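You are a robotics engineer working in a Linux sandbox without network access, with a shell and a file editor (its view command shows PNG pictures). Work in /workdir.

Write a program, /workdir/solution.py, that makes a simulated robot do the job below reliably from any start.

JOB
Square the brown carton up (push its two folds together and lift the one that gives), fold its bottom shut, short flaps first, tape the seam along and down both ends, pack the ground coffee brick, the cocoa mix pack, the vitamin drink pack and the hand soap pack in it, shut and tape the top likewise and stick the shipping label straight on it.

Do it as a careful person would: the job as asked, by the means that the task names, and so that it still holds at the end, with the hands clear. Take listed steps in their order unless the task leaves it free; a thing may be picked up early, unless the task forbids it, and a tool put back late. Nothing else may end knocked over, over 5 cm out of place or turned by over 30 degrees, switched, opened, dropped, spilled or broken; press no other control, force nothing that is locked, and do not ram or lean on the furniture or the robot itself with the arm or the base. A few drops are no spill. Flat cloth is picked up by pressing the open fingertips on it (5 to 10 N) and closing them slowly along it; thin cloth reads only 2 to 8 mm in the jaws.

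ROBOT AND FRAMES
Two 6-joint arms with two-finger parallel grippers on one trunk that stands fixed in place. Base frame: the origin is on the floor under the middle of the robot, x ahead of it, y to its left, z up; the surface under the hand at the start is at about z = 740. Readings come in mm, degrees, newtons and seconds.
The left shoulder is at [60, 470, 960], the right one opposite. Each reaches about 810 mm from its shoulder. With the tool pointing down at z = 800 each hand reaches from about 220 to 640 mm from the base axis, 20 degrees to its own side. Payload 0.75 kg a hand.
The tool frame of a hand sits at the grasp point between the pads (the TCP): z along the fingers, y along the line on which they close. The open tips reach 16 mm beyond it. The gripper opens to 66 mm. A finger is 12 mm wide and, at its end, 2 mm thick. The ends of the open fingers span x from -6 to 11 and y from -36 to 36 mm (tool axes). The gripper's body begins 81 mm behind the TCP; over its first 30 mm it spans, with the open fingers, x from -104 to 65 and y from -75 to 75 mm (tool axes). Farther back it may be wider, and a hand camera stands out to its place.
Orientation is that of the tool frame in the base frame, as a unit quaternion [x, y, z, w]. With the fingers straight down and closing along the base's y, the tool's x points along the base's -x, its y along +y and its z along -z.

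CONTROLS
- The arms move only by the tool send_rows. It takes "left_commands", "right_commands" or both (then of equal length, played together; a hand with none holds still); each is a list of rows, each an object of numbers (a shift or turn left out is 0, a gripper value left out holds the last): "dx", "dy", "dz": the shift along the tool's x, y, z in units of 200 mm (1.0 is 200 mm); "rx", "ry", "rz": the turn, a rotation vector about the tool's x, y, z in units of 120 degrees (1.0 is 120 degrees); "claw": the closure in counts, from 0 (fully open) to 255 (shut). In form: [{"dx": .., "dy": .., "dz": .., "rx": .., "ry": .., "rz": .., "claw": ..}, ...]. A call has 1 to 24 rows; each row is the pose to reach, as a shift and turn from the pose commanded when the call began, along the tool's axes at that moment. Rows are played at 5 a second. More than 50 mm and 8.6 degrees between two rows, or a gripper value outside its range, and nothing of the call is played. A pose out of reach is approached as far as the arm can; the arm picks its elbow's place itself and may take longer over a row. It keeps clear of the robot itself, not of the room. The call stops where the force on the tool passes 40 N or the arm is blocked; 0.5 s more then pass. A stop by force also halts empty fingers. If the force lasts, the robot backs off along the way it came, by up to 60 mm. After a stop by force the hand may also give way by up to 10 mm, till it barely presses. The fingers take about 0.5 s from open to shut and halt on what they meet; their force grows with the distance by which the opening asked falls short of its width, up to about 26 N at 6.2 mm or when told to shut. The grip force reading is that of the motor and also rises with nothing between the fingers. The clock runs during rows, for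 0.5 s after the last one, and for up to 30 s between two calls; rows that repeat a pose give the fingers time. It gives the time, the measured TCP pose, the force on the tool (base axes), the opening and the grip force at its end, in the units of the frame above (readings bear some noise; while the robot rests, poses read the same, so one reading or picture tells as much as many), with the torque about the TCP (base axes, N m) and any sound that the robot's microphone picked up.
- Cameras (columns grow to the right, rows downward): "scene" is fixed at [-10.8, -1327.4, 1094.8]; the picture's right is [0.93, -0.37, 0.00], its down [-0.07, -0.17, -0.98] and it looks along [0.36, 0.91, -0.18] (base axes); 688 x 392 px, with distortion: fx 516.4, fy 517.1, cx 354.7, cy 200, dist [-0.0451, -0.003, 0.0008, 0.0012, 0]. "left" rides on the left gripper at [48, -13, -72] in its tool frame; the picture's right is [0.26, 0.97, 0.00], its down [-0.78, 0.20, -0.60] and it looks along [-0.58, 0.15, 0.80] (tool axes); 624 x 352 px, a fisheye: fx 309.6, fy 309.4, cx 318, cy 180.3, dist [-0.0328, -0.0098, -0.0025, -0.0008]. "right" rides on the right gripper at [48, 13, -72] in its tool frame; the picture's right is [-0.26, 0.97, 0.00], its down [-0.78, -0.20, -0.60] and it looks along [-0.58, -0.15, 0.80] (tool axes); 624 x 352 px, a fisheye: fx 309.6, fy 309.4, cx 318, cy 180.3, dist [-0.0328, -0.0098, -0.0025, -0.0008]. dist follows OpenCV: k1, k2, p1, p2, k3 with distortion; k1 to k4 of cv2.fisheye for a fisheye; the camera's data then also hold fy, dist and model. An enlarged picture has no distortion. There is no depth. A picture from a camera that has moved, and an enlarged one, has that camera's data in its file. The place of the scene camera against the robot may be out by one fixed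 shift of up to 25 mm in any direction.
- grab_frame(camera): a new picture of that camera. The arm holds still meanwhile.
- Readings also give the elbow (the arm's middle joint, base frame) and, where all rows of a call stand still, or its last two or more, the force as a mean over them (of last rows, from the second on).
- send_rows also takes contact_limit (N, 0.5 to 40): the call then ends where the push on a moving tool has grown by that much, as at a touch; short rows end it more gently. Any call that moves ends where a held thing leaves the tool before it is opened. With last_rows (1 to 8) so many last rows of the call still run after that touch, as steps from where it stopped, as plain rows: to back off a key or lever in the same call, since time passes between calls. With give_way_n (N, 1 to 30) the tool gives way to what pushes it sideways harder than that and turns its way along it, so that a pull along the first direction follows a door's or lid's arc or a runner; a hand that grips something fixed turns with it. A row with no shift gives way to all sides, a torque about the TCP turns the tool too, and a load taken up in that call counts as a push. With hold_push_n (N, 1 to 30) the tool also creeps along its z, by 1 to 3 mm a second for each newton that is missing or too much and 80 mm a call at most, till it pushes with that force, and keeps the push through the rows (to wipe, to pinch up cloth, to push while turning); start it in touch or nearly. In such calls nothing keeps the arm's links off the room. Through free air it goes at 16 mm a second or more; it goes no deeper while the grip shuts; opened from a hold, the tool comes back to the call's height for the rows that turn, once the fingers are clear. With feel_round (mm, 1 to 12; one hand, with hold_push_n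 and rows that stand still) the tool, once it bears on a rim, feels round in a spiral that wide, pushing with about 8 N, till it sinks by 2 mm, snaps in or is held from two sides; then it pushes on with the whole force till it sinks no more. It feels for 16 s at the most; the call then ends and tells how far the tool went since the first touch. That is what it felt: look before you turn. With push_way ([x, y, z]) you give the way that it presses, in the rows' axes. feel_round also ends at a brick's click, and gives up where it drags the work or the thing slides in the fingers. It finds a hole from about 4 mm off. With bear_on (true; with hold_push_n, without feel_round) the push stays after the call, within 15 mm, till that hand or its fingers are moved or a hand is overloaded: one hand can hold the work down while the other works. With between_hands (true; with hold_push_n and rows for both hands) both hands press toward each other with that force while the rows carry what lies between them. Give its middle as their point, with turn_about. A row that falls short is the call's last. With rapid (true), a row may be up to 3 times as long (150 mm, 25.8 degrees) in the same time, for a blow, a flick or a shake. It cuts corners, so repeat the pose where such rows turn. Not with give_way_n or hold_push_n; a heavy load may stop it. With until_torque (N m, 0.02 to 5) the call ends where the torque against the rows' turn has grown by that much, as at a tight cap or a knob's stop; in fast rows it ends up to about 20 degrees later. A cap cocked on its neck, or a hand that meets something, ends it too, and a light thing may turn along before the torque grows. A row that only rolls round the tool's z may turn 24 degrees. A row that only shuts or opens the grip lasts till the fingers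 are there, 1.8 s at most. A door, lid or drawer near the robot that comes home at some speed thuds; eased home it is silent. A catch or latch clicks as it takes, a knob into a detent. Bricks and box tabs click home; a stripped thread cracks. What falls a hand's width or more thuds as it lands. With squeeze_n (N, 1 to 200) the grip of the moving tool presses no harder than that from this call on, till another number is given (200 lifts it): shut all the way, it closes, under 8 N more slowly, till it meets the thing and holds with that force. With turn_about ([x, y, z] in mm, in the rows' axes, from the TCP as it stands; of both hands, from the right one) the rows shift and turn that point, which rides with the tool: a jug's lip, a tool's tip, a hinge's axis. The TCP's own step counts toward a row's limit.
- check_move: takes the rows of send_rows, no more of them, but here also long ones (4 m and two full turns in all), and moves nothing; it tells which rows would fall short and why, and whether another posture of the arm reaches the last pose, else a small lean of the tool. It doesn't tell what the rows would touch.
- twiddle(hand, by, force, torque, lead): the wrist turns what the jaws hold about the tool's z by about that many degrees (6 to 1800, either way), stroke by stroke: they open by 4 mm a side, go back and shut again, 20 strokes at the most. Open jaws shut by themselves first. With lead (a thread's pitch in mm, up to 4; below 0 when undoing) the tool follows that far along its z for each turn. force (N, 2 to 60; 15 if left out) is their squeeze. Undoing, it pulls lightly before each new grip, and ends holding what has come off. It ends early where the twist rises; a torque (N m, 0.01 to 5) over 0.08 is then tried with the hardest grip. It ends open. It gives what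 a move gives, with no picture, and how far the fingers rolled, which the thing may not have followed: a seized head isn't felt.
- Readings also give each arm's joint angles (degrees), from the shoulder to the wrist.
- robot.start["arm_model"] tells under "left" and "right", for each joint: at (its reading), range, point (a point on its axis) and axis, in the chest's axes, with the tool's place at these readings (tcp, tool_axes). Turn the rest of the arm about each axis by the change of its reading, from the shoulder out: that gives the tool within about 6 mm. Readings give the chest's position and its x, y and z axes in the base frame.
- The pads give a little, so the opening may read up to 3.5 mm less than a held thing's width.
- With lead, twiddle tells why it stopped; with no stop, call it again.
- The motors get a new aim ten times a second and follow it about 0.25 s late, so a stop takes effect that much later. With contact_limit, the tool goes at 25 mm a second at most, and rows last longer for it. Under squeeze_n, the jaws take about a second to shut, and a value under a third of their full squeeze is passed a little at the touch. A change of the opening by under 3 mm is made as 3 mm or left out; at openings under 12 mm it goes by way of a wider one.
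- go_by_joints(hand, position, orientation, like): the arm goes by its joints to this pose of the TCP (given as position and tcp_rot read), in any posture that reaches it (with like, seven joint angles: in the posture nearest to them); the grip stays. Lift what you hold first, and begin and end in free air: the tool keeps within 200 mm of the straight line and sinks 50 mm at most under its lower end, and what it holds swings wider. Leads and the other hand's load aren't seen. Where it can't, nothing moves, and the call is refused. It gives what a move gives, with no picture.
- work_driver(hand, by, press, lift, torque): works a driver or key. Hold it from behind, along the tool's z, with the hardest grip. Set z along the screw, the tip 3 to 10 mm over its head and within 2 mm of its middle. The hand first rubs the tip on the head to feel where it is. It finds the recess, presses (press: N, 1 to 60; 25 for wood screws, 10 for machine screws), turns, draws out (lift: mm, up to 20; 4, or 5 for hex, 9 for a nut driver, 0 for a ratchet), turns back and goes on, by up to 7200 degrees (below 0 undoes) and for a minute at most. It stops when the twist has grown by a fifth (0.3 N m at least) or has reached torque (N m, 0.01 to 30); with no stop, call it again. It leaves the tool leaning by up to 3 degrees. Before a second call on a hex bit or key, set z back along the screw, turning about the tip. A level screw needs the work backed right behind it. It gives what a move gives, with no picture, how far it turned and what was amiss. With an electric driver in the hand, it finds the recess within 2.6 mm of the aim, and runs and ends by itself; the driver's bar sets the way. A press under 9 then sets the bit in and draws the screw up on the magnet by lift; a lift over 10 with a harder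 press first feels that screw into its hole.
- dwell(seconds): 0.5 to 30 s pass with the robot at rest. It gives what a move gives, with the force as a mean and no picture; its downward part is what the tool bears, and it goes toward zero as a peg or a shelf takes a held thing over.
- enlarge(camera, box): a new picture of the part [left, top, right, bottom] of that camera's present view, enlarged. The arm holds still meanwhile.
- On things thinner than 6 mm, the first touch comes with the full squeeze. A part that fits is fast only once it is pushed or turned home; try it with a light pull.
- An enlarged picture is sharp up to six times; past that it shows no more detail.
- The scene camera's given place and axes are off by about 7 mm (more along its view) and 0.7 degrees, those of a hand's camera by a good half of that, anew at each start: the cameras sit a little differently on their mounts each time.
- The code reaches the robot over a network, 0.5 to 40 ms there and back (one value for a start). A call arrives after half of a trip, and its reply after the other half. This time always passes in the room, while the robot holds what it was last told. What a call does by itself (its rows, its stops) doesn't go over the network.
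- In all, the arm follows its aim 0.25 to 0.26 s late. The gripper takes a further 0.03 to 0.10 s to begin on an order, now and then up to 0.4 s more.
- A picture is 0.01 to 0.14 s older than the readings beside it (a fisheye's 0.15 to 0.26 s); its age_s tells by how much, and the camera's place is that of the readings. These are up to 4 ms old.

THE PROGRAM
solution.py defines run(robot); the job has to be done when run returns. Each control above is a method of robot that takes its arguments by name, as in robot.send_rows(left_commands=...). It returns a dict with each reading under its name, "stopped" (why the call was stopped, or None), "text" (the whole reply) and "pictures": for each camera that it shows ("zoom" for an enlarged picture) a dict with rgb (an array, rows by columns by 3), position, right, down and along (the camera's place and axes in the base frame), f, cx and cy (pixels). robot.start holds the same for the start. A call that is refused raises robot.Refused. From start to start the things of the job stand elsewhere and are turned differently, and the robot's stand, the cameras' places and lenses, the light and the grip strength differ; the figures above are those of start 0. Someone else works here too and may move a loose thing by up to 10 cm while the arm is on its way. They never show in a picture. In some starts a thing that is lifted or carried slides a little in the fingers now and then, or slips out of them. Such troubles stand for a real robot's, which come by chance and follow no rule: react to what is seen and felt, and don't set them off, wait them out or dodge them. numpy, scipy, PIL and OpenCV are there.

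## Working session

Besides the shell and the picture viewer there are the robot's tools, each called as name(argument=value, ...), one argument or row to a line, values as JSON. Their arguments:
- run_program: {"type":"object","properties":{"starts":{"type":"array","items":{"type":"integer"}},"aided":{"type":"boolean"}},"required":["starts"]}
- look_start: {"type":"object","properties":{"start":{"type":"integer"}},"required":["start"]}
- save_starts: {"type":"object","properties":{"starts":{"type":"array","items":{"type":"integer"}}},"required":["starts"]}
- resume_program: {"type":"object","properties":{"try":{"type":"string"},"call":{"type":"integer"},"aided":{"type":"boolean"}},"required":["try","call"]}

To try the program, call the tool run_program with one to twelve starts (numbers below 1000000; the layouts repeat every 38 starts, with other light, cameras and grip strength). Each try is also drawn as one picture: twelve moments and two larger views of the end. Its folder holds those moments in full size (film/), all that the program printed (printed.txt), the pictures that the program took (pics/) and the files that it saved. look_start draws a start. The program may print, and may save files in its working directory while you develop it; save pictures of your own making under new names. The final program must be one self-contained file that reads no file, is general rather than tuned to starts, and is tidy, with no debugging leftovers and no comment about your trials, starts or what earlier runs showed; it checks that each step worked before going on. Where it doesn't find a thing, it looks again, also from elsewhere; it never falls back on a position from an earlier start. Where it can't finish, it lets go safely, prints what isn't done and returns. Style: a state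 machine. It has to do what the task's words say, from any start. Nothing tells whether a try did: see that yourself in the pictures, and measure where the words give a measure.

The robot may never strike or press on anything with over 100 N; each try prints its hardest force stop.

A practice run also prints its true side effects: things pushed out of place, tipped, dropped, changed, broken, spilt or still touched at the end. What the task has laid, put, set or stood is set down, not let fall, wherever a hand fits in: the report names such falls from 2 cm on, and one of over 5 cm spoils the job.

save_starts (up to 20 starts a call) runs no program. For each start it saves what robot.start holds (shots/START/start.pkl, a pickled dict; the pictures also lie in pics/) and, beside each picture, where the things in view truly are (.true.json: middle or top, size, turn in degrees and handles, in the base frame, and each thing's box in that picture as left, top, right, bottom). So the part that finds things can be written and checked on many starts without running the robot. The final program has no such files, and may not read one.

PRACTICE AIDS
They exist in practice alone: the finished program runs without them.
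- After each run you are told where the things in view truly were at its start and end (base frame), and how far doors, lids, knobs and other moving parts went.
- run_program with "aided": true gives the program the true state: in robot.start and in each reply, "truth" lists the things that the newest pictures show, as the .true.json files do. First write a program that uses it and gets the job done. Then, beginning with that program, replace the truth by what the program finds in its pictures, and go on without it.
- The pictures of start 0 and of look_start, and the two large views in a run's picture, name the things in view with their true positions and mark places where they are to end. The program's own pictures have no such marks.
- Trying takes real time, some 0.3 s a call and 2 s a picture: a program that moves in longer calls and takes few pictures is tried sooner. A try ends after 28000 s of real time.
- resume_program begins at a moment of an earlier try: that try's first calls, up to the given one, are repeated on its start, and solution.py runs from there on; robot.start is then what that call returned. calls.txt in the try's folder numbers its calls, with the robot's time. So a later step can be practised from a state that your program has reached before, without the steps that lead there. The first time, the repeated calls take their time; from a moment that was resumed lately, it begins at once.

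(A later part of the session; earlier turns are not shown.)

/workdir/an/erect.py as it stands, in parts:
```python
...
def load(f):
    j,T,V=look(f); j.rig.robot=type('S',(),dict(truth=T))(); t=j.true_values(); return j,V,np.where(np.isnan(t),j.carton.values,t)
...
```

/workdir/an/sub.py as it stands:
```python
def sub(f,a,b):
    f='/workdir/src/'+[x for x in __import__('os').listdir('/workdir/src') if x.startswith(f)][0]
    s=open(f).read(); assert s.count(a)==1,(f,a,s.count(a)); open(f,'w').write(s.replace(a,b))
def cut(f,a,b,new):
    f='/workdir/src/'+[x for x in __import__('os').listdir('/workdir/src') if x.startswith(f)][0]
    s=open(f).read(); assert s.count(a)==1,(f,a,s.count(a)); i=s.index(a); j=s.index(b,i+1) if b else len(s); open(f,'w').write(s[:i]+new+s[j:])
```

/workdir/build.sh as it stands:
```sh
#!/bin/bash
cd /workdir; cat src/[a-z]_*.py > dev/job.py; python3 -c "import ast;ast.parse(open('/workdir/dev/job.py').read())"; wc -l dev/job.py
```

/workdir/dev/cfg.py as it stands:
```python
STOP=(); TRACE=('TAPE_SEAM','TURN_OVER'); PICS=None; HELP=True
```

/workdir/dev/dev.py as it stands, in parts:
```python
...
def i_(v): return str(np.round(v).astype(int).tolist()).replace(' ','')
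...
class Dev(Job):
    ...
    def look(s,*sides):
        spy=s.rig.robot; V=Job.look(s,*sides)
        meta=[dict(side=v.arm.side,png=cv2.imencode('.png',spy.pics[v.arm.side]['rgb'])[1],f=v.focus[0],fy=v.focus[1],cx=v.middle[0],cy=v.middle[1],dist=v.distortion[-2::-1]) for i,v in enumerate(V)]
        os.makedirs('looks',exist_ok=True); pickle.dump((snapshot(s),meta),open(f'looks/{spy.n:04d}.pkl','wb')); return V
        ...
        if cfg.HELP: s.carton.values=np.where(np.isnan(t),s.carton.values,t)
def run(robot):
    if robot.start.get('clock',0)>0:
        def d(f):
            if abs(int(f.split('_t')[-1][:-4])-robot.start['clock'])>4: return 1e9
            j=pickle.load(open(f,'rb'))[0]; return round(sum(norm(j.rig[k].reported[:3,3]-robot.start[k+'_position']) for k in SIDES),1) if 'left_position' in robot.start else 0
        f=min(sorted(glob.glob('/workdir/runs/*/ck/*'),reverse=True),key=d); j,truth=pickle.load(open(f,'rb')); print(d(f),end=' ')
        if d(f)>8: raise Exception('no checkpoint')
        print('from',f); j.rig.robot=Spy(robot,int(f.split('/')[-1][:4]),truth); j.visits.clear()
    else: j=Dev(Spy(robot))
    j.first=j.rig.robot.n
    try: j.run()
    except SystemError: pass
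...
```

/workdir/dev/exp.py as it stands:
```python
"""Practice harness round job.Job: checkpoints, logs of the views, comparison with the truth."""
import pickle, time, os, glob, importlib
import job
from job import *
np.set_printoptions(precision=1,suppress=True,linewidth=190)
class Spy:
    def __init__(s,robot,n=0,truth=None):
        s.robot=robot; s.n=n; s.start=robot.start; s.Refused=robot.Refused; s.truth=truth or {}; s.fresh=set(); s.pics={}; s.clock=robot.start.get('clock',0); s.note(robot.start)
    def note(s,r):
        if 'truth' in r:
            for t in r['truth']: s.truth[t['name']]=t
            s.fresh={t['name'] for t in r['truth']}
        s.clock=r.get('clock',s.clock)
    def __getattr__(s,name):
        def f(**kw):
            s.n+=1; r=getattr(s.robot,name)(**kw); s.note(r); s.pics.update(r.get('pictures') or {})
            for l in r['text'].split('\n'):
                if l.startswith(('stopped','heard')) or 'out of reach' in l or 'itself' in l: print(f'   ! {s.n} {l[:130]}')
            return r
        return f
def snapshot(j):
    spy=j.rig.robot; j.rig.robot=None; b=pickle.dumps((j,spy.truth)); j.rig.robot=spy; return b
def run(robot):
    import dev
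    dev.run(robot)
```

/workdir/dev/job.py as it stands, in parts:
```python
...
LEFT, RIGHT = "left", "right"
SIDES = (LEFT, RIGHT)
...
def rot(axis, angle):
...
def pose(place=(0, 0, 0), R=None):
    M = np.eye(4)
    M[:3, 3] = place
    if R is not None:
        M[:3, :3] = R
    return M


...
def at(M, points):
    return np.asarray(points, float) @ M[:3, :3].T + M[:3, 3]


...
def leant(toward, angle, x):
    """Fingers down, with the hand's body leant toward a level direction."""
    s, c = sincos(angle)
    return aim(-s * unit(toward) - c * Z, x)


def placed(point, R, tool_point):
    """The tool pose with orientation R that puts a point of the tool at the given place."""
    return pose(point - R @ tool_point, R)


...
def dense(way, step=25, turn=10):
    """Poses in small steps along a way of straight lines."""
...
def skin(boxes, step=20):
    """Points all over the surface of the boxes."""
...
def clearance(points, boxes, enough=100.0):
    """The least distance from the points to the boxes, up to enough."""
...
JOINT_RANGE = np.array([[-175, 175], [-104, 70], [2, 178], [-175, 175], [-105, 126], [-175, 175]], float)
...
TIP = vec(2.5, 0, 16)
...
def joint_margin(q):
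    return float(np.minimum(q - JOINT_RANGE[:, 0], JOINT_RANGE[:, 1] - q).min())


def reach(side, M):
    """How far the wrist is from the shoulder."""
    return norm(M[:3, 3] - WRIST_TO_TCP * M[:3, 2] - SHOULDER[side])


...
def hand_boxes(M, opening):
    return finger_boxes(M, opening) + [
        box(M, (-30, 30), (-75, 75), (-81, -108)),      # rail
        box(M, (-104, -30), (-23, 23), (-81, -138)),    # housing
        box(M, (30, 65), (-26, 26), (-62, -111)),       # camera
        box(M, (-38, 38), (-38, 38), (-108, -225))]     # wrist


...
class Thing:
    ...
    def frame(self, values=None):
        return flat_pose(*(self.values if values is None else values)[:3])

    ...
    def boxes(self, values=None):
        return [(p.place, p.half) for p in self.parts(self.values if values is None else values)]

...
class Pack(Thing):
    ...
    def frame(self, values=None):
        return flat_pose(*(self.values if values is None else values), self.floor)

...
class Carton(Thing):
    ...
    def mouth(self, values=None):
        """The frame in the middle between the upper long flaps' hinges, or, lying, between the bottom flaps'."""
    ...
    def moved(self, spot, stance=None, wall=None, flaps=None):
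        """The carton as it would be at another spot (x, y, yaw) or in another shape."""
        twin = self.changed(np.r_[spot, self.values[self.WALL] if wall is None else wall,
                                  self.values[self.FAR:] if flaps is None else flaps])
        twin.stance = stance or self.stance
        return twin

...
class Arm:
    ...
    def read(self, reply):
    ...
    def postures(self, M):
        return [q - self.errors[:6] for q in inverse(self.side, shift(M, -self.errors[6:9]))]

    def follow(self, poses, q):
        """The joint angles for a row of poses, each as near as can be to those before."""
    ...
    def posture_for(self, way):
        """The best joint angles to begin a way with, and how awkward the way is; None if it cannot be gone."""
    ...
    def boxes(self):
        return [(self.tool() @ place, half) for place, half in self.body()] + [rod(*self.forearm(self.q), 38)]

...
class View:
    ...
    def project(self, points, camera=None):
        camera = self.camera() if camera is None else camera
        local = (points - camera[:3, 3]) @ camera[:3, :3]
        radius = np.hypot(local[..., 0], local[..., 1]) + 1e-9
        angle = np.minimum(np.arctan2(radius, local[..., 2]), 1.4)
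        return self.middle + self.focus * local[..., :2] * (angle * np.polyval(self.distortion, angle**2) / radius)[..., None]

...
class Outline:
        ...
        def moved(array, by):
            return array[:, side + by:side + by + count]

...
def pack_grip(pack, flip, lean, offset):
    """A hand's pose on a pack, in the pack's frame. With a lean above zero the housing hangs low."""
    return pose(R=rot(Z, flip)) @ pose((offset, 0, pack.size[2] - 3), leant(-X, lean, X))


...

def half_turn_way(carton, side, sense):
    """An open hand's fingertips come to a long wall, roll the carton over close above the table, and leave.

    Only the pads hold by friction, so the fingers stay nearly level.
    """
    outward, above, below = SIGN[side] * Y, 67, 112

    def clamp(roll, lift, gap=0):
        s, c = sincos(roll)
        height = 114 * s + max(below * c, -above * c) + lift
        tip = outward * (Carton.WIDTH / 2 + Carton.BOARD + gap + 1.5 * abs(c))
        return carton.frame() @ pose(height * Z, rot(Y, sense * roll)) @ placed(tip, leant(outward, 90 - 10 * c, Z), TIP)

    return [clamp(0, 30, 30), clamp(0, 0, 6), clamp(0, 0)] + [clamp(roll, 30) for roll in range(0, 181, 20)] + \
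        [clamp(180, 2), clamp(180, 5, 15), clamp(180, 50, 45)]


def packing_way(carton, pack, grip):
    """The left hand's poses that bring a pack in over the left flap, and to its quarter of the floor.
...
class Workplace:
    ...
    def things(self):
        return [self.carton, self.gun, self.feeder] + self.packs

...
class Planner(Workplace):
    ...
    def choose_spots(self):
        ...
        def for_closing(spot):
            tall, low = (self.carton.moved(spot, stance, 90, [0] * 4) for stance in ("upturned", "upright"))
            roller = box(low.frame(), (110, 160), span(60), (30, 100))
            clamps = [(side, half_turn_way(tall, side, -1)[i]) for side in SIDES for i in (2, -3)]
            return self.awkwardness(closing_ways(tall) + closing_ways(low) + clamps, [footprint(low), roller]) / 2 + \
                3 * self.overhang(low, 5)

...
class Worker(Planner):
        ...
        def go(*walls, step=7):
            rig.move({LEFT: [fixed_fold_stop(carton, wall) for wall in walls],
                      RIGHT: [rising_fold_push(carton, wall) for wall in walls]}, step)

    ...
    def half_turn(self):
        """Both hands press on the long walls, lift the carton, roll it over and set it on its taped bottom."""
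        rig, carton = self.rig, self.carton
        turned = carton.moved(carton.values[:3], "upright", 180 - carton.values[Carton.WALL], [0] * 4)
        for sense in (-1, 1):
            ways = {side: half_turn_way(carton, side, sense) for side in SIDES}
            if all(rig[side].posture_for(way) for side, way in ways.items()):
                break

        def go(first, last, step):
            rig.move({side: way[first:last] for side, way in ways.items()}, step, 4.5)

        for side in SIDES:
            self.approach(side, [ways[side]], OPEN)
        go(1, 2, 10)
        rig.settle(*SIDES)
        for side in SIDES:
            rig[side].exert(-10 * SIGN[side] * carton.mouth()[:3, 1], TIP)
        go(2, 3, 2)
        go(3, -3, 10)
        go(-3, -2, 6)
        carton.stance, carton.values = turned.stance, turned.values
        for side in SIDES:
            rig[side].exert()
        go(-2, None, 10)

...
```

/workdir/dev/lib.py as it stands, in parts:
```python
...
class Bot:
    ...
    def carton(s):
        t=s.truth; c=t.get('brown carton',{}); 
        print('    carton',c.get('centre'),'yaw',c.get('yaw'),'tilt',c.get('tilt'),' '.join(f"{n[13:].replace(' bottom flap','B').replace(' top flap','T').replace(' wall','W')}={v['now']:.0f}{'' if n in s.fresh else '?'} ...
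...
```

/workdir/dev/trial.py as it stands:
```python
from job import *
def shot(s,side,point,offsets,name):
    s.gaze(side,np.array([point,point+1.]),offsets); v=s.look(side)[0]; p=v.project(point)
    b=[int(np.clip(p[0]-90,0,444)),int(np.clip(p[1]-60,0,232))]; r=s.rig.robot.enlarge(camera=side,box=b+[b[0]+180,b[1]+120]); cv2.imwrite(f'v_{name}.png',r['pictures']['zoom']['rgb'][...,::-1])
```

```bash
cd /workdir && python3 - <<'E'
s=open('dev/dev.py').read()
s=s.replace("def run(robot):","""def load_ck(f):
    j,truth=pickle.load(open(f,'rb'))
    class R: start=pickle.load(open('/workdir/shots/0/start.pkl','rb'))
    n=Job(R)
    for a,b in [(j,n),(j.rig,n.rig)]+list(zip(j.things(),n.things()))+[(j.rig[k],n.rig[k]) for k in SIDES]:
        for k,v in b.__dict__.items(): a.__dict__.setdefault(k,v)
    if j.packing_spot is None and j.closing_spot is not None:
        keep=j.closing_spot,j.squaring_spot; j.choose_spots(); j.closing_spot,j.squaring_spot=keep
    return j,truth
def run(robot):""").replace("key=d); j,truth=pickle.load(open(f,'rb'))","key=d); j,truth=load_ck(f)")
open('dev/dev.py','w').write(s)
E
cat > /tmp/t1.py <<'E'
import sys; sys.path.insert(0,'dev')
from dev import *
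j,T=load_ck(glob.glob('runs/081_start13/ck/0336*')[0])
for sense in (-1,1):
  for s in SIDES:
    w=half_turn_way(j.carton,s,sense); print(sense,s,[round(reach(s,M)) for M in w[::3]])
    for q in j.rig[s].postures(w[0]):
        try: tr=j.rig[s].follow(dense(w),q); print('   ',i_(q),i_(tr[-1]),round(min(joint_margin(x) for x in tr)))
        except Trouble as e: print('   ',i_(q),e)
print(LIMITS if 'LIMITS' in globals() else [k for k in globals() if k.isupper()])
c=j.carton.moved(j.packing_spot,'upright',90,[0,0,-33,-33]); B=c.boxes()
for p in j.packs:
  for lean,off in ((15, -4), (22, 4), (6, -16), (-3, -26)):
    g=pack_grip(p,0,lean,off); w=packing_way(c,p,g); f=j.rig[LEFT].posture_for(w)
    print(p.name[:5],lean,off,f and round(f[0]),[round(reach(LEFT,M)) for M in w],'tcp',at(inv(c.frame()),w[-1][:3,3]),'clear',[round(clearance(at(M,skin(hand_boxes(np.eye(4),p.thickness+4),5)),B,40)) for M in w])
E
python3 /tmp/t1.py
```

```text
-1 left [483, 492, 477, 510, 498, 481]
    [31,48,84,94,72,47] [29,50,85,93,73,-136] 11
    [31,48,84,-86,-71,-133] the left arm meets a joint's limit at [422.   8. 927.]
-1 right [273, 289, 274, 304, 298, 270]
    [16,25,138,114,72,14] the right arm meets a joint's limit at [ 375. -177.  814.]
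    [16,25,138,-66,-72,-166] the right arm meets a joint's limit at [ 375. -178.  904.]
1 left [483, 492, 504, 475, 498, 481]
    [31,48,84,94,72,47] the left arm meets a joint's limit at [418.   8. 900.]
    [31,48,84,-86,-71,-133] [29,50,85,-87,-72,44] 11
1 right [273, 289, 298, 274, 298, 270]
    [16,25,138,114,72,14] the right arm meets a joint's limit at [ 374. -177.  865.]
    [16,25,138,-66,-72,-166] [13,29,139,-67,-74,10] 5
['X', 'Y', 'Z', 'LEFT', 'RIGHT', 'SIDES', 'SIGN', 'TABLE', 'SHOULDER', 'UPPER_ARM', 'FOREARM', 'WRIST_TO_TCP', 'JOINT_RANGE', 'TOOL_AXES', 'TIP', 'OPEN', 'SHUT', 'FULL_SQUEEZE', 'STIFFNESS', 'FRICTION', 'LOADED_FRICTION', 'SAG', 'ROW_LENGTH', 'ROW_TURN', 'ROW_JOINT_TURN', 'ROWS_PER_CALL', 'SWEEP', 'ROOM', 'ERROR_DOUBT', 'JITTER_DOUBT', 'WHOLE_TABLE', 'END', 'EDGE', 'GUN_GRIP', 'TAPE_WAY', 'SURVEY', 'FITS', 'REST', 'FURNITURE', 'T']
groun 15 -4 103 [565, 539, 525, 525] tcp [ 46.  -25.3  57.8] clear [40, 37, 7, 1]
groun 22 4 77 [552, 526, 514, 514] tcp [ 54.  -25.3  57.8] clear [40, 34, 5, -1]
groun 6 -16 135 [581, 554, 540, 539] tcp [ 34.  -25.3  57.8] clear [40, 35, 10, 2]
groun -3 -26 178 [598, 571, 557, 557] tcp [ 24.  -25.3  57.8] clear [40, 27, 10, 2]
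cocoa 15 -4 160 [583, 583, 578, 576] tcp [-46.   26.5  54. ] clear [40, 36, 4, -1]
cocoa 22 4 225 [591, 592, 588, 585] tcp [-54.   26.5  54. ] clear [40, 33, 2, -1]
cocoa 6 -16 89 [571, 571, 566, 563] tcp [-34.   26.5  54. ] clear [40, 32, 6, 1]
cocoa -3 -26 50 [556, 556, 550, 548] tcp [-24.   26.5  54. ] clear [40, 24, 7, 1]
vitam 15 -4 145 [572, 573, 568, 565] tcp [46.  28.6 47.2] clear [40, 33, 3, 0]
vitam 22 4 94 [557, 559, 554, 553] tcp [54.  28.6 47.2] clear [40, 30, 2, -1]
vitam 6 -16 221 [588, 589, 583, 581] tcp [34.  28.6 47.2] clear [40, 27, 4, 1]
vitam -3 -26 None [605, 605, 600, 598] tcp [24.  28.6 47.2] clear [40, 20, 4, 2]
hand  15 -4 85 [571, 547, 535, 535] tcp [-46.  -28.6  47.2] clear [40, 33, 3, 0]
hand  22 4 109 [581, 558, 549, 549] tcp [-54.  -28.6  47.2] clear [40, 30, 2, -1]
hand  6 -16 54 [559, 532, 519, 519] tcp [-34.  -28.6  47.2] clear [40, 27, 4, 1]
hand  -3 -26 35 [543, 516, 502, 502] tcp [-24.  -28.6  47.2] clear [40, 20, 4, 2]
```

```bash
cd /workdir && cat > /tmp/e1.py <<'E'
import sys; sys.path.insert(0,'an')
from sub import *
sub('e','def half_turn_way(carton, side, sense):','def half_turn_way(carton, side):')
sub('e','''        return carton.frame() @ pose(height * Z, rot(Y, sense * roll)) @ placed(tip, leant(outward, 90 - 10 * c, Z), TIP)''',
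'''        axis = pose(height * Z, rot(Y, roll + (0 if side == LEFT else 20)))
        return carton.frame() @ axis @ placed(tip, leant(outward, 90 - 10 * c, Z), TIP)''')
sub('g','half_turn_way(tall, side, -1)','half_turn_way(tall, side)')
cut('h','        for sense in (-1, 1):','        def go(first','''        ways = {side: half_turn_way(carton, side) for side in SIDES}

''')
E
python3 /tmp/e1.py; ./build.sh; cat > /tmp/t1.py <<'E'
import sys; sys.path.insert(0,'dev')
from dev import *
j,T=load_ck(glob.glob('runs/081_start13/ck/0336*')[0]); print(JOINT_RANGE.T)
for spot in ((375,-65,-18),(405,-110,-32),(405,-150,-11),(330,-140,-11),(330,-50,-32),(420,-50,-5),(345,-140,-35),(390,-90,0)):
  c=j.carton.moved(spot); o=''
  for s in SIDES:
    w=half_turn_way(c,s); f=j.rig[s].posture_for(w)
    if f: tr=j.rig[s].follow(dense(w),f[1]); o+=f'{i_(f[1])} margin {min(joint_margin(x) for x in tr):.0f} reach {max(reach(s,M) for M in w):.0f} '
    else: o+='None '
  print(spot,o)
E
python3 /tmp/t1.py
```

```text
2148 dev/job.py
[[-175. -104.    2. -175. -105. -175.]
 [ 175.   70.  178.  175.  126.  175.]]
(375, -65, -18) [29,47,87,-90,-75,-134] margin 13 reach 496 [23,24,143,-57,-73,-150] margin 22 reach 291 
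(405, -110, -32) None [24,22,152,-40,-75,-157] margin 16 reach 254 
(405, -150, -11) [37,52,76,-82,-63,-129] margin 7 reach 535 [0,28,133,-87,-78,-141] margin 19 reach 325 
(330, -140, -11) [42,43,96,-73,-62,-141] margin 15 reach 472 [3,23,148,-82,-79,-152] margin 17 reach 258 
(330, -50, -32) [30,51,76,-100,-85,-129] margin 9 reach 522 [52,22,156,-11,-78,-161] margin 14 reach 237 
(420, -50, -5) [27,42,97,-79,-68,-141] margin 17 reach 463 [16,33,119,-81,-73,-132] margin 24 reach 388 
(345, -140, -35) None [28,23,167,-31,-88,-166] margin 5 reach 190 
(390, -90, 0) [36,38,105,-65,-61,-149] margin 19 reach 439 [10,32,121,-90,-79,-133] margin 20 reach 372 
```

```bash
cd /workdir && echo "STOP=(); TRACE=('TURN_OVER','PACK'); PICS=None; HELP=True" > dev/cfg.py; cat sh.sh
```

```text
#!/bin/bash
# usage: sh.sh [number of runs] [grep -v pattern] : newest runs' prints
for n in $(ls /workdir/runs | cut -d_ -f1 | sort -u | tail -${1:-1}); do
for d in /workdir/runs/${n}_*; do echo "== $(basename $d)"; cat $d/out.txt $d/printed.txt | grep -Ev "${2:-^$}|^  File|^    [a-z^~]|^    +[~^]" | cut -c1-170; done; done
```

run_program(
  starts=[13,0,3,5],
  aided=true,
)

```text
start 13: the program ran to its end; ended at 1059 s after 570 calls; force stops 0; side effects: none; picture: runs/084_start13/film.png
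truly, at the start (base frame, mm): brown carton middle [380.0, -203.0, 742.0], turned 23.0 degrees; ground coffee brick middle [338.0, 23.0, 760.0], turned 2.0 degrees; brown carton inside top [398.0, -244.0, 818.0], turned 23.0 degrees; cocoa mix pack middle [322.0, 152.0, 758.0], turned -155.0 degrees; vitamin drink pack middle [494.0, 144.0, 755.0], turned 96.0 degrees; hand soap pack middle [437.0, 304.0, 755.0], turned -178.0 degrees; shipping label middle [603.0, 86.0, 815.0], turned -110.0 degrees; brown carton left wall middle [348.0, -216.0, 748.0], turned to 2.0 degrees (shut 90.0, open 0.0); brown carton left bottom flap middle [381.0, -295.0, 748.0], turned to 0.0 degrees (shut 90.0, open 0.0); brown carton front bottom flap middle [415.0, -285.0, 742.0], turned to 0.0 degrees (shut 90.0, open 0.0); brown carton left top flap middle [315.0, -138.0, 748.0], turned to 0.0 degrees (shut 90.0, open 0.0); brown carton back wall middle [518.0, -144.0, 751.0], turned to 178.0 degrees (shut 90.0, open 0.0); brown carton front top flap middle [346.0, -121.0, 742.0], turned to 0.0 degrees (shut 90.0, open 0.0); brown carton back bottom flap middle [553.0, -226.0, 751.0], turned to 0.0 degrees (shut 90.0, open 0.0); brown carton back top flap middle [484.0, -62.0, 751.0], turned to 0.0 degrees (shut 90.0, open 0.0); brown carton right bottom flap middle [584.0, -209.0, 744.0], turned to -0.0 degrees (shut 90.0, open 0.0)
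truly, at the end (base frame, mm): brown carton middle [389.0, 13.0, 792.0], turned -16.0 degrees; shipping label middle [603.0, 86.0, 815.0], turned -110.0 degrees; brown carton back top flap middle [364.0, -100.0, 843.0], turned to 90.1 degrees (shut 90.0, open 0.0); brown carton left top flap middle [301.0, -40.0, 839.0], turned to 89.9 degrees (shut 90.0, open 0.0); brown carton back wall middle [354.0, -136.0, 792.0], turned to 92.5 degrees (shut 90.0, open 0.0); brown carton front top flap middle [379.0, -24.0, 843.0], turned to 90.2 degrees (shut 90.0, open 0.0); brown carton left wall middle [264.0, -32.0, 792.0], turned to 87.5 degrees (shut 90.0, open 0.0); brown carton right top flap middle [442.0, -83.0, 839.0], turned to 89.9 degrees (shut 90.0, open 0.0); brown carton back bottom flap middle [364.0, -100.0, 742.0], turned to 90.0 degrees (shut 90.0, open 0.0); brown carton right wall middle [479.0, -92.0, 792.0], turned to 87.5 degrees (shut 90.0, open 0.0)
truly, parts that move: brown carton left wall turns from 90 (shut) to 0 (open) degrees: 2 at the start, 2 to 135 on the way, 87.5 at the end; brown carton left bottom flap turns from 90 (shut) to 0 (open) degrees: 0 at the start, 0 to 132.3 on the way, 89.7 at the end; brown carton front bottom flap turns from 90 (shut) to 0 (open) degrees: 0 at the start, -50.6 to 90.3 on the way, 90 at the end; brown carton left top flap turns from 90 (shut) to 0 (open) degrees: 0 at the start, 0 to 125.4 on the way, 89.9 at the end; brown carton back wall turns from 90 (shut) to 0 (open) degrees: 178 at the start, 45 to 178 on the way, 92.5 at the end; brown carton front top flap turns from 90 (shut) to 0 (open) degrees: 0 at the start, -54.6 to 90.3 on the way, 90.2 at the end; brown carton back bottom flap turns from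 90 (shut) to 0 (open) degrees: 0 at the start, -50.8 to 90.7 on the way, 90 at the end; brown carton back top flap turns from 90 (shut) to 0 (open) degrees: 0 at the start, -53.8 to 90.3 on the way, 90.1 at the end

start 0: the program ran to its end; ended at 1172 s after 617 calls; force stops 0; side effects: none; picture: runs/084_start0/film.png
truly, at the start (base frame, mm): brown carton middle [420.0, -235.0, 742.0], turned -90.0 degrees; ground coffee brick middle [357.0, -82.0, 760.0], turned -180.0 degrees; brown carton inside top [375.0, -235.0, 818.0], turned -90.0 degrees; cocoa mix pack middle [340.0, 152.0, 758.0], turned -61.0 degrees; vitamin drink pack middle [445.0, -30.0, 755.0], turned -90.0 degrees; hand soap pack middle [308.0, 38.0, 755.0], turned -145.0 degrees; shipping label middle [545.0, 0.0, 815.0], turned -90.0 degrees; label feeder middle [571.0, 0.0, 777.0], turned -90.0 degrees; brown carton back wall middle [420.0, -385.0, 751.0], turned to 178.0 degrees (shut 90.0, open 0.0); brown carton back bottom flap middle [331.0, -385.0, 751.0], turned to 0.0 degrees (shut 90.0, open 0.0); brown carton front bottom flap middle [331.0, -235.0, 742.0], turned to 0.0 degrees (shut 90.0, open 0.0); brown carton left wall middle [420.0, -200.0, 748.0], turned to 2.0 degrees (shut 90.0, open 0.0); brown carton left bottom flap middle [335.0, -200.0, 748.0], turned to 0.0 degrees (shut 90.0, open 0.0); brown carton right wall middle [420.0, -420.0, 744.0], turned to 2.0 degrees (shut 90.0, open 0.0); brown carton right bottom flap middle [335.0, -420.0, 744.0], turned to -0.0 degrees (shut 90.0, open 0.0); brown carton back top flap middle [509.0, -385.0, 751.0], turned to 0.0 degrees (shut 90.0, open 0.0)
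truly, at the end (base frame, mm): brown carton middle [365.0, -35.0, 792.0], turned -10.0 degrees; shipping label middle [545.0, 0.0, 815.0], turned -90.0 degrees; brown carton back top flap middle [349.0, -150.0, 843.0], turned to 90.1 degrees (shut 90.0, open 0.0); brown carton left top flap middle [281.0, -97.0, 839.0], turned to 89.8 degrees (shut 90.0, open 0.0); brown carton back wall middle [342.0, -188.0, 792.0], turned to 92.0 degrees (shut 90.0, open 0.0); brown carton front top flap middle [358.0, -73.0, 843.0], turned to 90.1 degrees (shut 90.0, open 0.0); brown carton right top flap middle [426.0, -126.0, 839.0], turned to 89.8 degrees (shut 90.0, open 0.0); brown carton left wall middle [243.0, -92.0, 792.0], turned to 88.0 degrees (shut 90.0, open 0.0); brown carton back bottom flap middle [349.0, -150.0, 742.0], turned to 90.0 degrees (shut 90.0, open 0.0)
truly, parts that move: brown carton back wall turns from 90 (shut) to 0 (open) degrees: 178 at the start, 45 to 178 on the way, 92 at the end; brown carton back bottom flap turns from 90 (shut) to 0 (open) degrees: 0 at the start, -53.9 to 90.5 on the way, 90 at the end; brown carton front bottom flap turns from 90 (shut) to 0 (open) degrees: 0 at the start, -54.5 to 90.3 on the way, 90 at the end; brown carton left wall turns from 90 (shut) to 0 (open) degrees: 2 at the start, 2 to 135 on the way, 88 at the end; brown carton left bottom flap turns from 90 (shut) to 0 (open) degrees: 0 at the start, 0 to 134.9 on the way, 89.7 at the end; brown carton right wall turns from 90 (shut) to 0 (open) degrees: 2 at the start, 2 to 135 on the way, 88 at the end; brown carton right bottom flap turns from 90 (shut) to 0 (open) degrees: -0 at the start, -0 to 130.8 on the way, 89.7 at the end; brown carton back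 top flap turns from 90 (shut) to 0 (open) degrees: 0 at the start, -58.5 to 90.6 on the way, 90.1 at the end

start 3: the program ran to its end; ended at 1029 s after 530 calls; force stops 0; side effects: none; picture: runs/084_start3/film.png
truly, at the start (base frame, mm): brown carton middle [420.0, -185.0, 742.0], turned -90.0 degrees; ground coffee brick middle [315.0, 70.0, 760.0], turned 140.0 degrees; brown carton inside top [375.0, -185.0, 818.0], turned -90.0 degrees; cocoa mix pack middle [320.0, 167.0, 758.0], turned -4.0 degrees; vitamin drink pack middle [447.0, -21.0, 755.0], turned -7.0 degrees; hand soap pack middle [457.0, 192.0, 755.0], turned -129.0 degrees; shipping label middle [545.0, 50.0, 815.0], turned -90.0 degrees; brown carton left wall middle [420.0, -150.0, 748.0], turned to 2.0 degrees (shut 90.0, open 0.0); brown carton left bottom flap middle [335.0, -150.0, 748.0], turned to 0.0 degrees (shut 90.0, open 0.0); brown carton front bottom flap middle [331.0, -185.0, 742.0], turned to 0.0 degrees (shut 90.0, open 0.0); brown carton left top flap middle [505.0, -150.0, 748.0], turned to 0.0 degrees (shut 90.0, open 0.0); brown carton front top flap middle [509.0, -185.0, 742.0], turned to 0.0 degrees (shut 90.0, open 0.0); brown carton back wall middle [420.0, -335.0, 751.0], turned to 178.0 degrees (shut 90.0, open 0.0); brown carton back bottom flap middle [331.0, -335.0, 751.0], turned to 0.0 degrees (shut 90.0, open 0.0); brown carton back top flap middle [509.0, -335.0, 751.0], turned to 0.0 degrees (shut 90.0, open 0.0); brown carton right wall middle [420.0, -370.0, 744.0], turned to 2.0 degrees (shut 90.0, open 0.0)
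truly, at the end (base frame, mm): brown carton middle [378.0, -15.0, 792.0], turned -8.0 degrees; shipping label middle [545.0, 50.0, 815.0], turned -90.0 degrees; brown carton back top flap middle [367.0, -130.0, 843.0], turned to 90.1 degrees (shut 90.0, open 0.0); brown carton left top flap middle [297.0, -79.0, 839.0], turned to 90.0 degrees (shut 90.0, open 0.0); brown carton back wall middle [362.0, -167.0, 792.0], turned to 92.4 degrees (shut 90.0, open 0.0); brown carton front top flap middle [372.0, -52.0, 843.0], turned to 90.3 degrees (shut 90.0, open 0.0); brown carton left wall middle [259.0, -75.0, 792.0], turned to 87.6 degrees (shut 90.0, open 0.0); brown carton right top flap middle [442.0, -103.0, 839.0], turned to 90.0 degrees (shut 90.0, open 0.0); brown carton back bottom flap middle [367.0, -130.0, 742.0], turned to 90.0 degrees (shut 90.0, open 0.0); brown carton right wall middle [480.0, -107.0, 792.0], turned to 87.6 degrees (shut 90.0, open 0.0)
truly, parts that move: brown carton left wall turns from 90 (shut) to 0 (open) degrees: 2 at the start, 2 to 135 on the way, 87.6 at the end; brown carton left bottom flap turns from 90 (shut) to 0 (open) degrees: 0 at the start, 0 to 132.8 on the way, 89.7 at the end; brown carton front bottom flap turns from 90 (shut) to 0 (open) degrees: 0 at the start, -55.8 to 90.3 on the way, 90 at the end; brown carton left top flap turns from 90 (shut) to 0 (open) degrees: 0 at the start, 0 to 126.2 on the way, 90 at the end; brown carton front top flap turns from 90 (shut) to 0 (open) degrees: 0 at the start, -67.4 to 90.3 on the way, 90.3 at the end; brown carton back wall turns from 90 (shut) to 0 (open) degrees: 178 at the start, 45 to 178 on the way, 92.4 at the end; brown carton back bottom flap turns from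 90 (shut) to 0 (open) degrees: 0 at the start, -54.6 to 90.7 on the way, 90 at the end; brown carton back top flap turns from 90 (shut) to 0 (open) degrees: 0 at the start, -67.2 to 90.4 on the way, 90.1 at the end

start 5: the program ran to its end; ended at 260 s after 143 calls; force stops 0; side effects: wj carton back bottom is still touched; picture: runs/084_start5/film.png
truly, at the start (base frame, mm): brown carton middle [414.0, -76.0, 742.0], turned -67.0 degrees; ground coffee brick middle [351.0, 153.0, 760.0], turned 85.0 degrees; brown carton inside top [373.0, -93.0, 818.0], turned -67.0 degrees; cocoa mix pack middle [387.0, 307.0, 758.0], turned 129.0 degrees; vitamin drink pack middle [478.0, 152.0, 755.0], turned 86.0 degrees; hand soap pack middle [585.0, 290.0, 755.0], turned -43.0 degrees; shipping label middle [643.0, 143.0, 815.0], turned -72.0 degrees; brown carton left bottom flap middle [322.0, -76.0, 748.0], turned to 0.0 degrees (shut 90.0, open 0.0); brown carton front bottom flap middle [332.0, -110.0, 742.0], turned to 0.0 degrees (shut 90.0, open 0.0); brown carton left wall middle [400.0, -44.0, 748.0], turned to 2.0 degrees (shut 90.0, open 0.0); brown carton back bottom flap middle [390.0, -249.0, 751.0], turned to 0.0 degrees (shut 90.0, open 0.0); brown carton back wall middle [472.0, -214.0, 751.0], turned to 178.0 degrees (shut 90.0, open 0.0); brown carton right bottom flap middle [407.0, -279.0, 744.0], turned to -0.0 degrees (shut 90.0, open 0.0); brown carton left top flap middle [478.0, -11.0, 748.0], turned to 0.0 degrees (shut 90.0, open 0.0); brown carton right wall middle [485.0, -247.0, 744.0], turned to 2.0 degrees (shut 90.0, open 0.0); brown carton front top flap middle [496.0, -42.0, 742.0], turned to 0.0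 degrees (shut 90.0, open 0.0)
truly, at the end (base frame, mm): ground coffee brick middle [500.0, 409.0, 760.0], turned 60.0 degrees; cocoa mix pack middle [387.0, 307.0, 758.0], turned 129.0 degrees; vitamin drink pack middle [366.0, 450.0, 755.0], turned -179.0 degrees; shipping label middle [643.0, 143.0, 815.0], turned -72.0 degrees; brown carton back bottom flap middle [326.0, -145.0, 899.0], turned to 3.0 degrees (shut 90.0, open 0.0); brown carton back wall middle [414.0, -134.0, 906.0], turned to 106.4 degrees (shut 90.0, open 0.0); brown carton right bottom flap middle [345.0, -235.0, 827.0], turned to -1.3 degrees (shut 90.0, open 0.0); brown carton right wall middle [429.0, -224.0, 832.0], turned to 73.6 degrees (shut 90.0, open 0.0); brown carton left bottom flap middle [317.0, -13.0, 828.0], turned to 0.0 degrees (shut 90.0, open 0.0); brown carton front bottom flap middle [328.0, -103.0, 755.0], turned to 1.3 degrees (shut 90.0, open 0.0); brown carton back top flap middle [502.0, -123.0, 911.0], turned to 0.0 degrees (shut 90.0, open 0.0); brown carton left wall middle [401.0, -2.0, 833.0], turned to 73.6 degrees (shut 90.0, open 0.0); brown carton right top flap middle [513.0, -213.0, 836.0], turned to 0.0 degrees (shut 90.0, open 0.0); brown carton front top flap middle [504.0, -80.0, 763.0], turned to 0.1 degrees (shut 90.0, open 0.0); red tape gun middle [508.0, -522.0, 769.0], turned 22.0 degrees
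truly, parts that move: brown carton left bottom flap turns from 90 (shut) to 0 (open) degrees: 0 at the start, 0 to 0 on the way, 0 at the end; brown carton front bottom flap turns from 90 (shut) to 0 (open) degrees: 0 at the start, 0 to 1.8 on the way, 1.3 at the end; brown carton left wall turns from 90 (shut) to 0 (open) degrees: 2 at the start, 2 to 135 on the way, 73.6 at the end; brown carton back bottom flap turns from 90 (shut) to 0 (open) degrees: 0 at the start, 0 to 6.5 on the way, 3 at the end; brown carton back wall turns from 90 (shut) to 0 (open) degrees: 178 at the start, 45 to 178 on the way, 106.4 at the end; brown carton right bottom flap turns from 90 (shut) to 0 (open) degrees: -0 at the start, -1.3 to -0 on the way, -1.3 at the end; brown carton left top flap turns from 90 (shut) to 0 (open) degrees: 0 at the start, 0 to 0 on the way, 0 at the end; brown carton right wall turns from 90 (shut) to 0 (open) degrees: 2 at the start, 2 to 135 on the way, 73.6 at the end
```

```bash
cd /workdir; for s in 0 3 13; do echo == $s; grep -E "^[0-9]+ t=|tape \[|!.*stopped|NOT" runs/084_start$s/out.txt | sed 's/np.float32//g; s/ t=[0-9]*//' | tr '\n' ' ' | sed 's/FOLD_//g; s/_FLAPS//g' ; echo; grep inspected runs/084_start$s/out.txt | sed 's/.*err//; s/ tilt.*//' | tr '\n' ' '; echo; done; tail -22 runs/084_start5/out.txt | cut -c1-170
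```

```text
== 0
0 LOOK_ROUND 40 MAKE_ROOM 54 MAKE_ROOM 72 MAKE_ROOM 95 MAKE_ROOM 106 MAKE_ROOM 120 MAKE_ROOM 121 SLIDE_CARTON 129 SLIDE_CARTON 138 SLIDE_CARTON 151 SLIDE_CARTON 159 SLIDE_CARTON 162 SQUARE_UP 192 STAND_UP 203 SET_RIGHT 217 SHORT 227 SHORT 237 SHORT 240 LONG 260 FETCH_GUN 273 TAPE_SEAM 309 PUT_GUN_BACK 321 CHECK_TAPE    tape [(0.0), (1.0), (0.9806548)] 333 TURN_OVER 345 SET_RIGHT 362 PACK 372 PACK 386 PACK 399 PACK 423 PACK 444 PACK 466 PACK 487 PACK 488 SET_RIGHT 501 SHORT 511 SHORT 521 SHORT 524 LONG 544 FETCH_GUN 558 TAPE_SEAM 593 PUT_GUN_BACK 605 CHECK_TAPE    tape [(0.0), (1.0), (0.97811073)] 
 [-10,3,0,-1,0,0,0,0]  [-10,5,0,0,-2,2,0,0]  [-16,4,1,2,-7,3,13,-3]  [-9,3,1,0,3,2,0,-2]  [-10,3,0,0,3,-1,0,-2]  [-13,2,1,-1,1,11,1,-3]  [-11,4,1,0,-6,1,-15,19]  [-11,4,1,-1,-2,1,0,1]  [-10,3,1,0,-2,2,1,-3]  [-9,4,1,0,-1,12,8,-3]  [-10,4,1,0,-1,12,11,-3]  [-10,4,0,0,-1,10,9,-3]  [-9,4,1,0,-1,12,9,-3]  [-10,3,0,0,-1,11,4,-3]  [-10,3,0,0,0,13,10,-3]  [-10,4,1,0,0,11,8,-3]  [-13,4,1,2,-3,3,9,-3]  [-12,4,0,1,0,2,7,-3]  [-9,4,0,0,2,2,0,-3]  [-10,3,0,-1,3,7,-4,-1]  [-11,4,0,0,2,-2,-15,19] 
== 3
0 LOOK_ROUND 40 MAKE_ROOM 60 MAKE_ROOM 77 MAKE_ROOM 96 MAKE_ROOM 97 SLIDE_CARTON 105 SLIDE_CARTON 108 SQUARE_UP 137 STAND_UP 148 SET_RIGHT 162 SHORT 172 SHORT 182 SHORT 185 LONG 205 FETCH_GUN 218 TAPE_SEAM 250 PUT_GUN_BACK 261 CHECK_TAPE    tape [(0.45238096), (0.6738321), (1.0)] 273 TURN_OVER 285 SET_RIGHT 304 PACK 332 PACK 355 PACK 380 PACK 403 PACK 404 SET_RIGHT 418 SHORT 428 SHORT 438 SHORT 441 LONG 461 FETCH_GUN 475 TAPE_SEAM 508 PUT_GUN_BACK 518 CHECK_TAPE    tape [(0.030530414), (1.0), (1.0)] 
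 [-1,-6,0,0,0,0,0,0]  [0,-3,0,0,-3,2,-2,1]  [-4,-3,-1,1,-5,2,6,-1]  [0,-3,0,0,2,1,1,-3]  [1,-4,0,0,2,-1,0,-2]  [-2,-4,0,-1,-2,9,0,-2]  [-2,-3,0,1,-6,6,-15,19]  [-3,-2,0,-1,-2,4,-1,-1]  [-1,-3,1,-1,-2,-2,0,-2]  [-1,-3,1,0,-2,-3,-3,-3]  [0,-3,1,0,-2,-3,3,-3]  [-1,-3,1,0,-2,-3,-2,-3]  [-1,-3,0,0,-2,-3,-1,-3]  [-1,-2,1,-1,-3,0,-1,-3]  [0,-3,0,0,3,0,-1,-8]  [0,-2,0,0,1,2,1,8]  [-2,-4,0,-1,2,4,-4,-1]  [-1,-2,0,-1,-4,-6,-16,20] 
== 13
0 LOOK_ROUND 40 MAKE_ROOM 58 MAKE_ROOM 75 MAKE_ROOM 92 MAKE_ROOM 93 SLIDE_CARTON 106 SLIDE_CARTON 116 SLIDE_CARTON 124 SLIDE_CARTON 137 SLIDE_CARTON 146 SLIDE_CARTON 149 SQUARE_UP 178 STAND_UP 189 SET_RIGHT 203 SHORT 213 SHORT 223 SHORT 226 LONG 246 FETCH_GUN 260 TAPE_SEAM 296 PUT_GUN_BACK 308 CHECK_TAPE    tape [(1.0), (0.6333322), (0.738424)] 320 TURN_OVER 332 SET_RIGHT 348 PACK 372 PACK 395 PACK 418 PACK 440 PACK 441 SET_RIGHT 455 SHORT 465 SHORT 475 SHORT 478 LONG 498 FETCH_GUN 511 TAPE_SEAM 543 PUT_GUN_BACK 558 CHECK_TAPE    tape [(1.0), (0.6412711), (1.0)] 
 [-3,2,1,-1,0,0,0,0]  [-2,1,1,-1,-3,-2,-2,1]  [-2,1,1,0,-3,-2,0,-3]  [-1,2,1,0,3,12,2,-3]  [-1,3,1,0,3,1,2,-3]  [-3,1,0,-1,1,9,1,-2]  [-6,1,1,1,-6,10,-16,20]  [-5,1,0,0,-4,0,1,-1]  [-8,2,1,2,-7,2,23,-3]  [-2,1,1,0,-3,-2,-2,-3]  [-1,0,1,0,-2,-3,5,-4]  [-2,0,1,0,-2,-3,-1,-3]  [-1,0,1,0,-2,-3,0,-3]  [-9,2,0,3,-8,2,19,-3]  [-2,2,1,0,2,0,1,-3]  [-1,1,1,0,2,1,-1,-3]  [-5,2,0,-3,1,-1,-1,-2]  [-3,1,1,1,-13,-5,-20,26] 
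  File "/workdir/dev/dev.py", line 84, in run
    try: j.run()
         ~~~~~^^
  File "/workdir/dev/job.py", line 2017, in run
    self.state = self.step()
                 ~~~~~~~~~^^
  File "/workdir/dev/dev.py", line 51, in step
    return Job.step(s)
           ~~~~~~~~^^^
  File "/workdir/dev/job.py", line 2020, in step
    return getattr(self, self.state.name.lower())()
           ~~~~~~~~~~~~~~~~~~~~~~~~~~~~~~~~~~~~~~^^
  File "/workdir/dev/job.py", line 2077, in stand_up
    self.quarter_turn()
    ~~~~~~~~~~~~~~~~~^^
  File "/workdir/dev/job.py", line 1784, in quarter_turn
    self.pinch({RIGHT: way[3]})
    ~~~~~~~~~~^^^^^^^^^^^^^^^^^
  File "/workdir/dev/job.py", line 1772, in pinch
    raise Trouble(f"the {side} hand has no flap in its jaws")
job.Trouble: the right hand has no flap in its jaws
```

View /workdir/runs/084_start0/film.png

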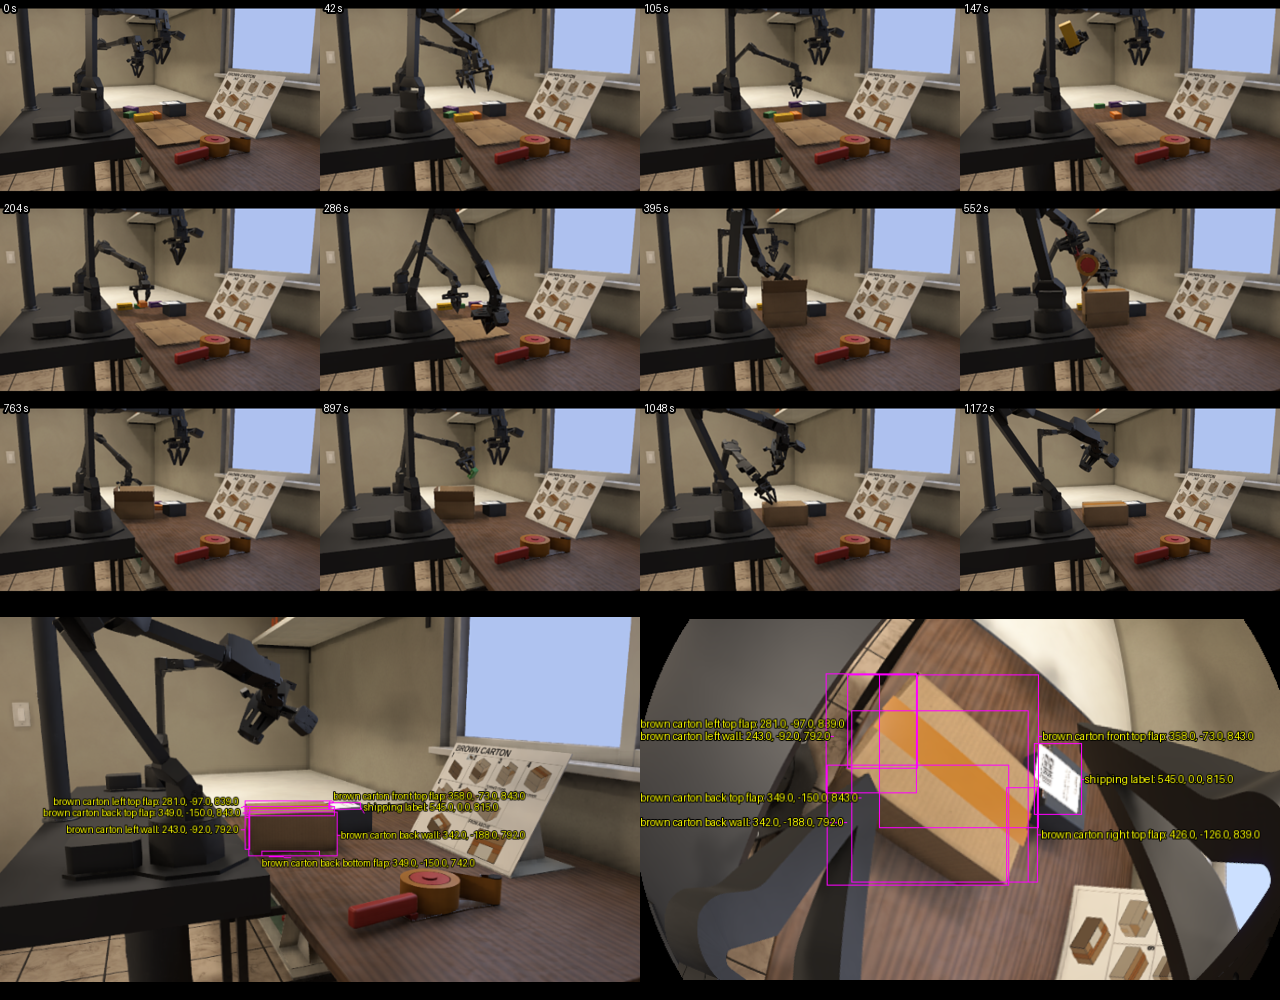

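```bash
cd /workdir && cat dev/off.py dev/draw.py | cut -c1-200; cat > an/tapes.py <<'E'
import sys; sys.path.insert(0,'dev')
from dev import *
from off import look
def crop(v,png,P,w=150,h=110,k=2):
    im=cv2.imdecode(png,1); p=v.project(P); x,y=int(np.clip(p[0]-w/2,0,624-w)),int(np.clip(p[1]-h/2,0,352-h))
    return cv2.resize(im[y:y+h,x:x+w],None,fx=k,fy=k,interpolation=cv2.INTER_CUBIC)
rows=[]
for d in sys.argv[1:]:
    cks=sorted(glob.glob(d+'/ck/*')); ns=[int(os.path.basename(f)[:4]) for f in cks]+[9999]; row=[]
    for i,f in enumerate(cks):
        if 'CHECK_TAPE' in f:
            L=[g for g in sorted(glob.glob(d+'/looks/*')) if ns[i]<int(os.path.basename(g)[:4])<=ns[i+1]][-3:]
            for g,e in zip(L,(1,-1)):
                j,V=look(g)[0],look(g)[-1]; meta=pickle.load(open(g,'rb'))[1]
                row.append(crop(V[0],meta[0]['png'],at(j.carton.mouth(),(e*114,0,-25))))
    rows.append(np.hstack(row+[row[0]*0]*(4-len(row))))
cv2.imwrite('pics/s.png',np.vstack(rows))
E
python3 an/tapes.py runs/084_start{0,3,13}
```

```text
"""offline helpers"""
import sys; sys.path.insert(0,'/workdir/dev')
from draw import *
import dev, pickle, glob, time, os
np.set_printoptions(precision=1,suppress=True,linewidth=190)
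def look(f,rig=None):
    b,meta=pickle.load(open(f,'rb')); j,truth=pickle.loads(b); d=os.path.dirname(os.path.dirname(f)); V=[]
    if rig is not None:
        for k in SIDES: rig[k].q=j.rig[k].q; rig[k].width=j.rig[k].width; rig[k].opening=j.rig[k].opening; rig[k].held=j.rig[k].held
    for m in meta:
        V.append(View(dict(m,rgb=cv2.imdecode(m['png'],1)),rig or j.rig,m['side']))
    return j,truth,V
def survey(d,n=8):
    F=sorted(glob.glob(f'/workdir/runs/{d}/looks/*.pkl'))[:n]; j,T,V=look(F[0])
    for f in F[1:]: _,T,v=look(f,j.rig); V+=v
    for k in SIDES: j.rig[k].card=card_chroma([v for v in V if v.arm.side==k])
    return j,T,V
from dev import true_place, i_
from job import *
from PIL import Image
def overlay(view,things,scale=1,screens=(),radius=4,plain=0,tint=None):
    im=view.rgb.copy()
    if tint: im=im*.4+view.tint(tint)[...,None]*150
    im[cv2.Canny(view.free.astype(np.uint8)*255,1,2)>0]=(0,0,255)
    im=cv2.resize(im.clip(0,255).astype(np.uint8),None,fx=scale,fy=scale,interpolation=cv2.INTER_CUBIC)
    for t in things:
        o=Outline(view,t,[b for u in things if u is not t for b in u.boxes()]+list(screens))
        if len(o.pixels)<4: continue
        off,ok=o.edges(radius,plain)
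        for p,d,k in zip(o.pixels,off,ok): cv2.circle(im,tuple(int(x) for x in np.round((p+.5)*scale-.5)),1,(0,255,0) if k and abs(d)<1.5 else (255,0,255),-1)
    return im
def sheet(ims,cols,f='/workdir/pics/s.png',scale=1):
    ims=list(ims); ims+=[0*ims[0]]*(-len(ims)%cols); im=np.vstack([np.hstack(ims[i:i+cols]) for i in range(0,len(ims),cols)])
    Image.fromarray(cv2.resize(im,None,fx=scale,fy=scale,interpolation=cv2.INTER_AREA)).save(f)
def ortho(views,z,screens=()):
    P=np.stack(np.meshgrid(np.arange(1000,50,-4.),np.arange(800,-1000,-4.),[z],indexing='ij'),-1)[:,:,0]; S=[]
    for v in views:
        c=sample(v.rgb,v.project(P)); c[~v.sees(P.reshape(-1,3),screens).reshape(P.shape[:2])]=np.nan; S.append(c)
    import warnings
    with warnings.catch_warnings():
        warnings.simplefilter('ignore'); im=np.nan_to_num(np.nanmedian(S,0)).astype(np.uint8)
    for x in range(100,1000,100): im[(1000-x)//4,::4]=255
    for y in range(-900,800,100): im[::4 if y else 1,(800-y)//4]=255
    return im
```

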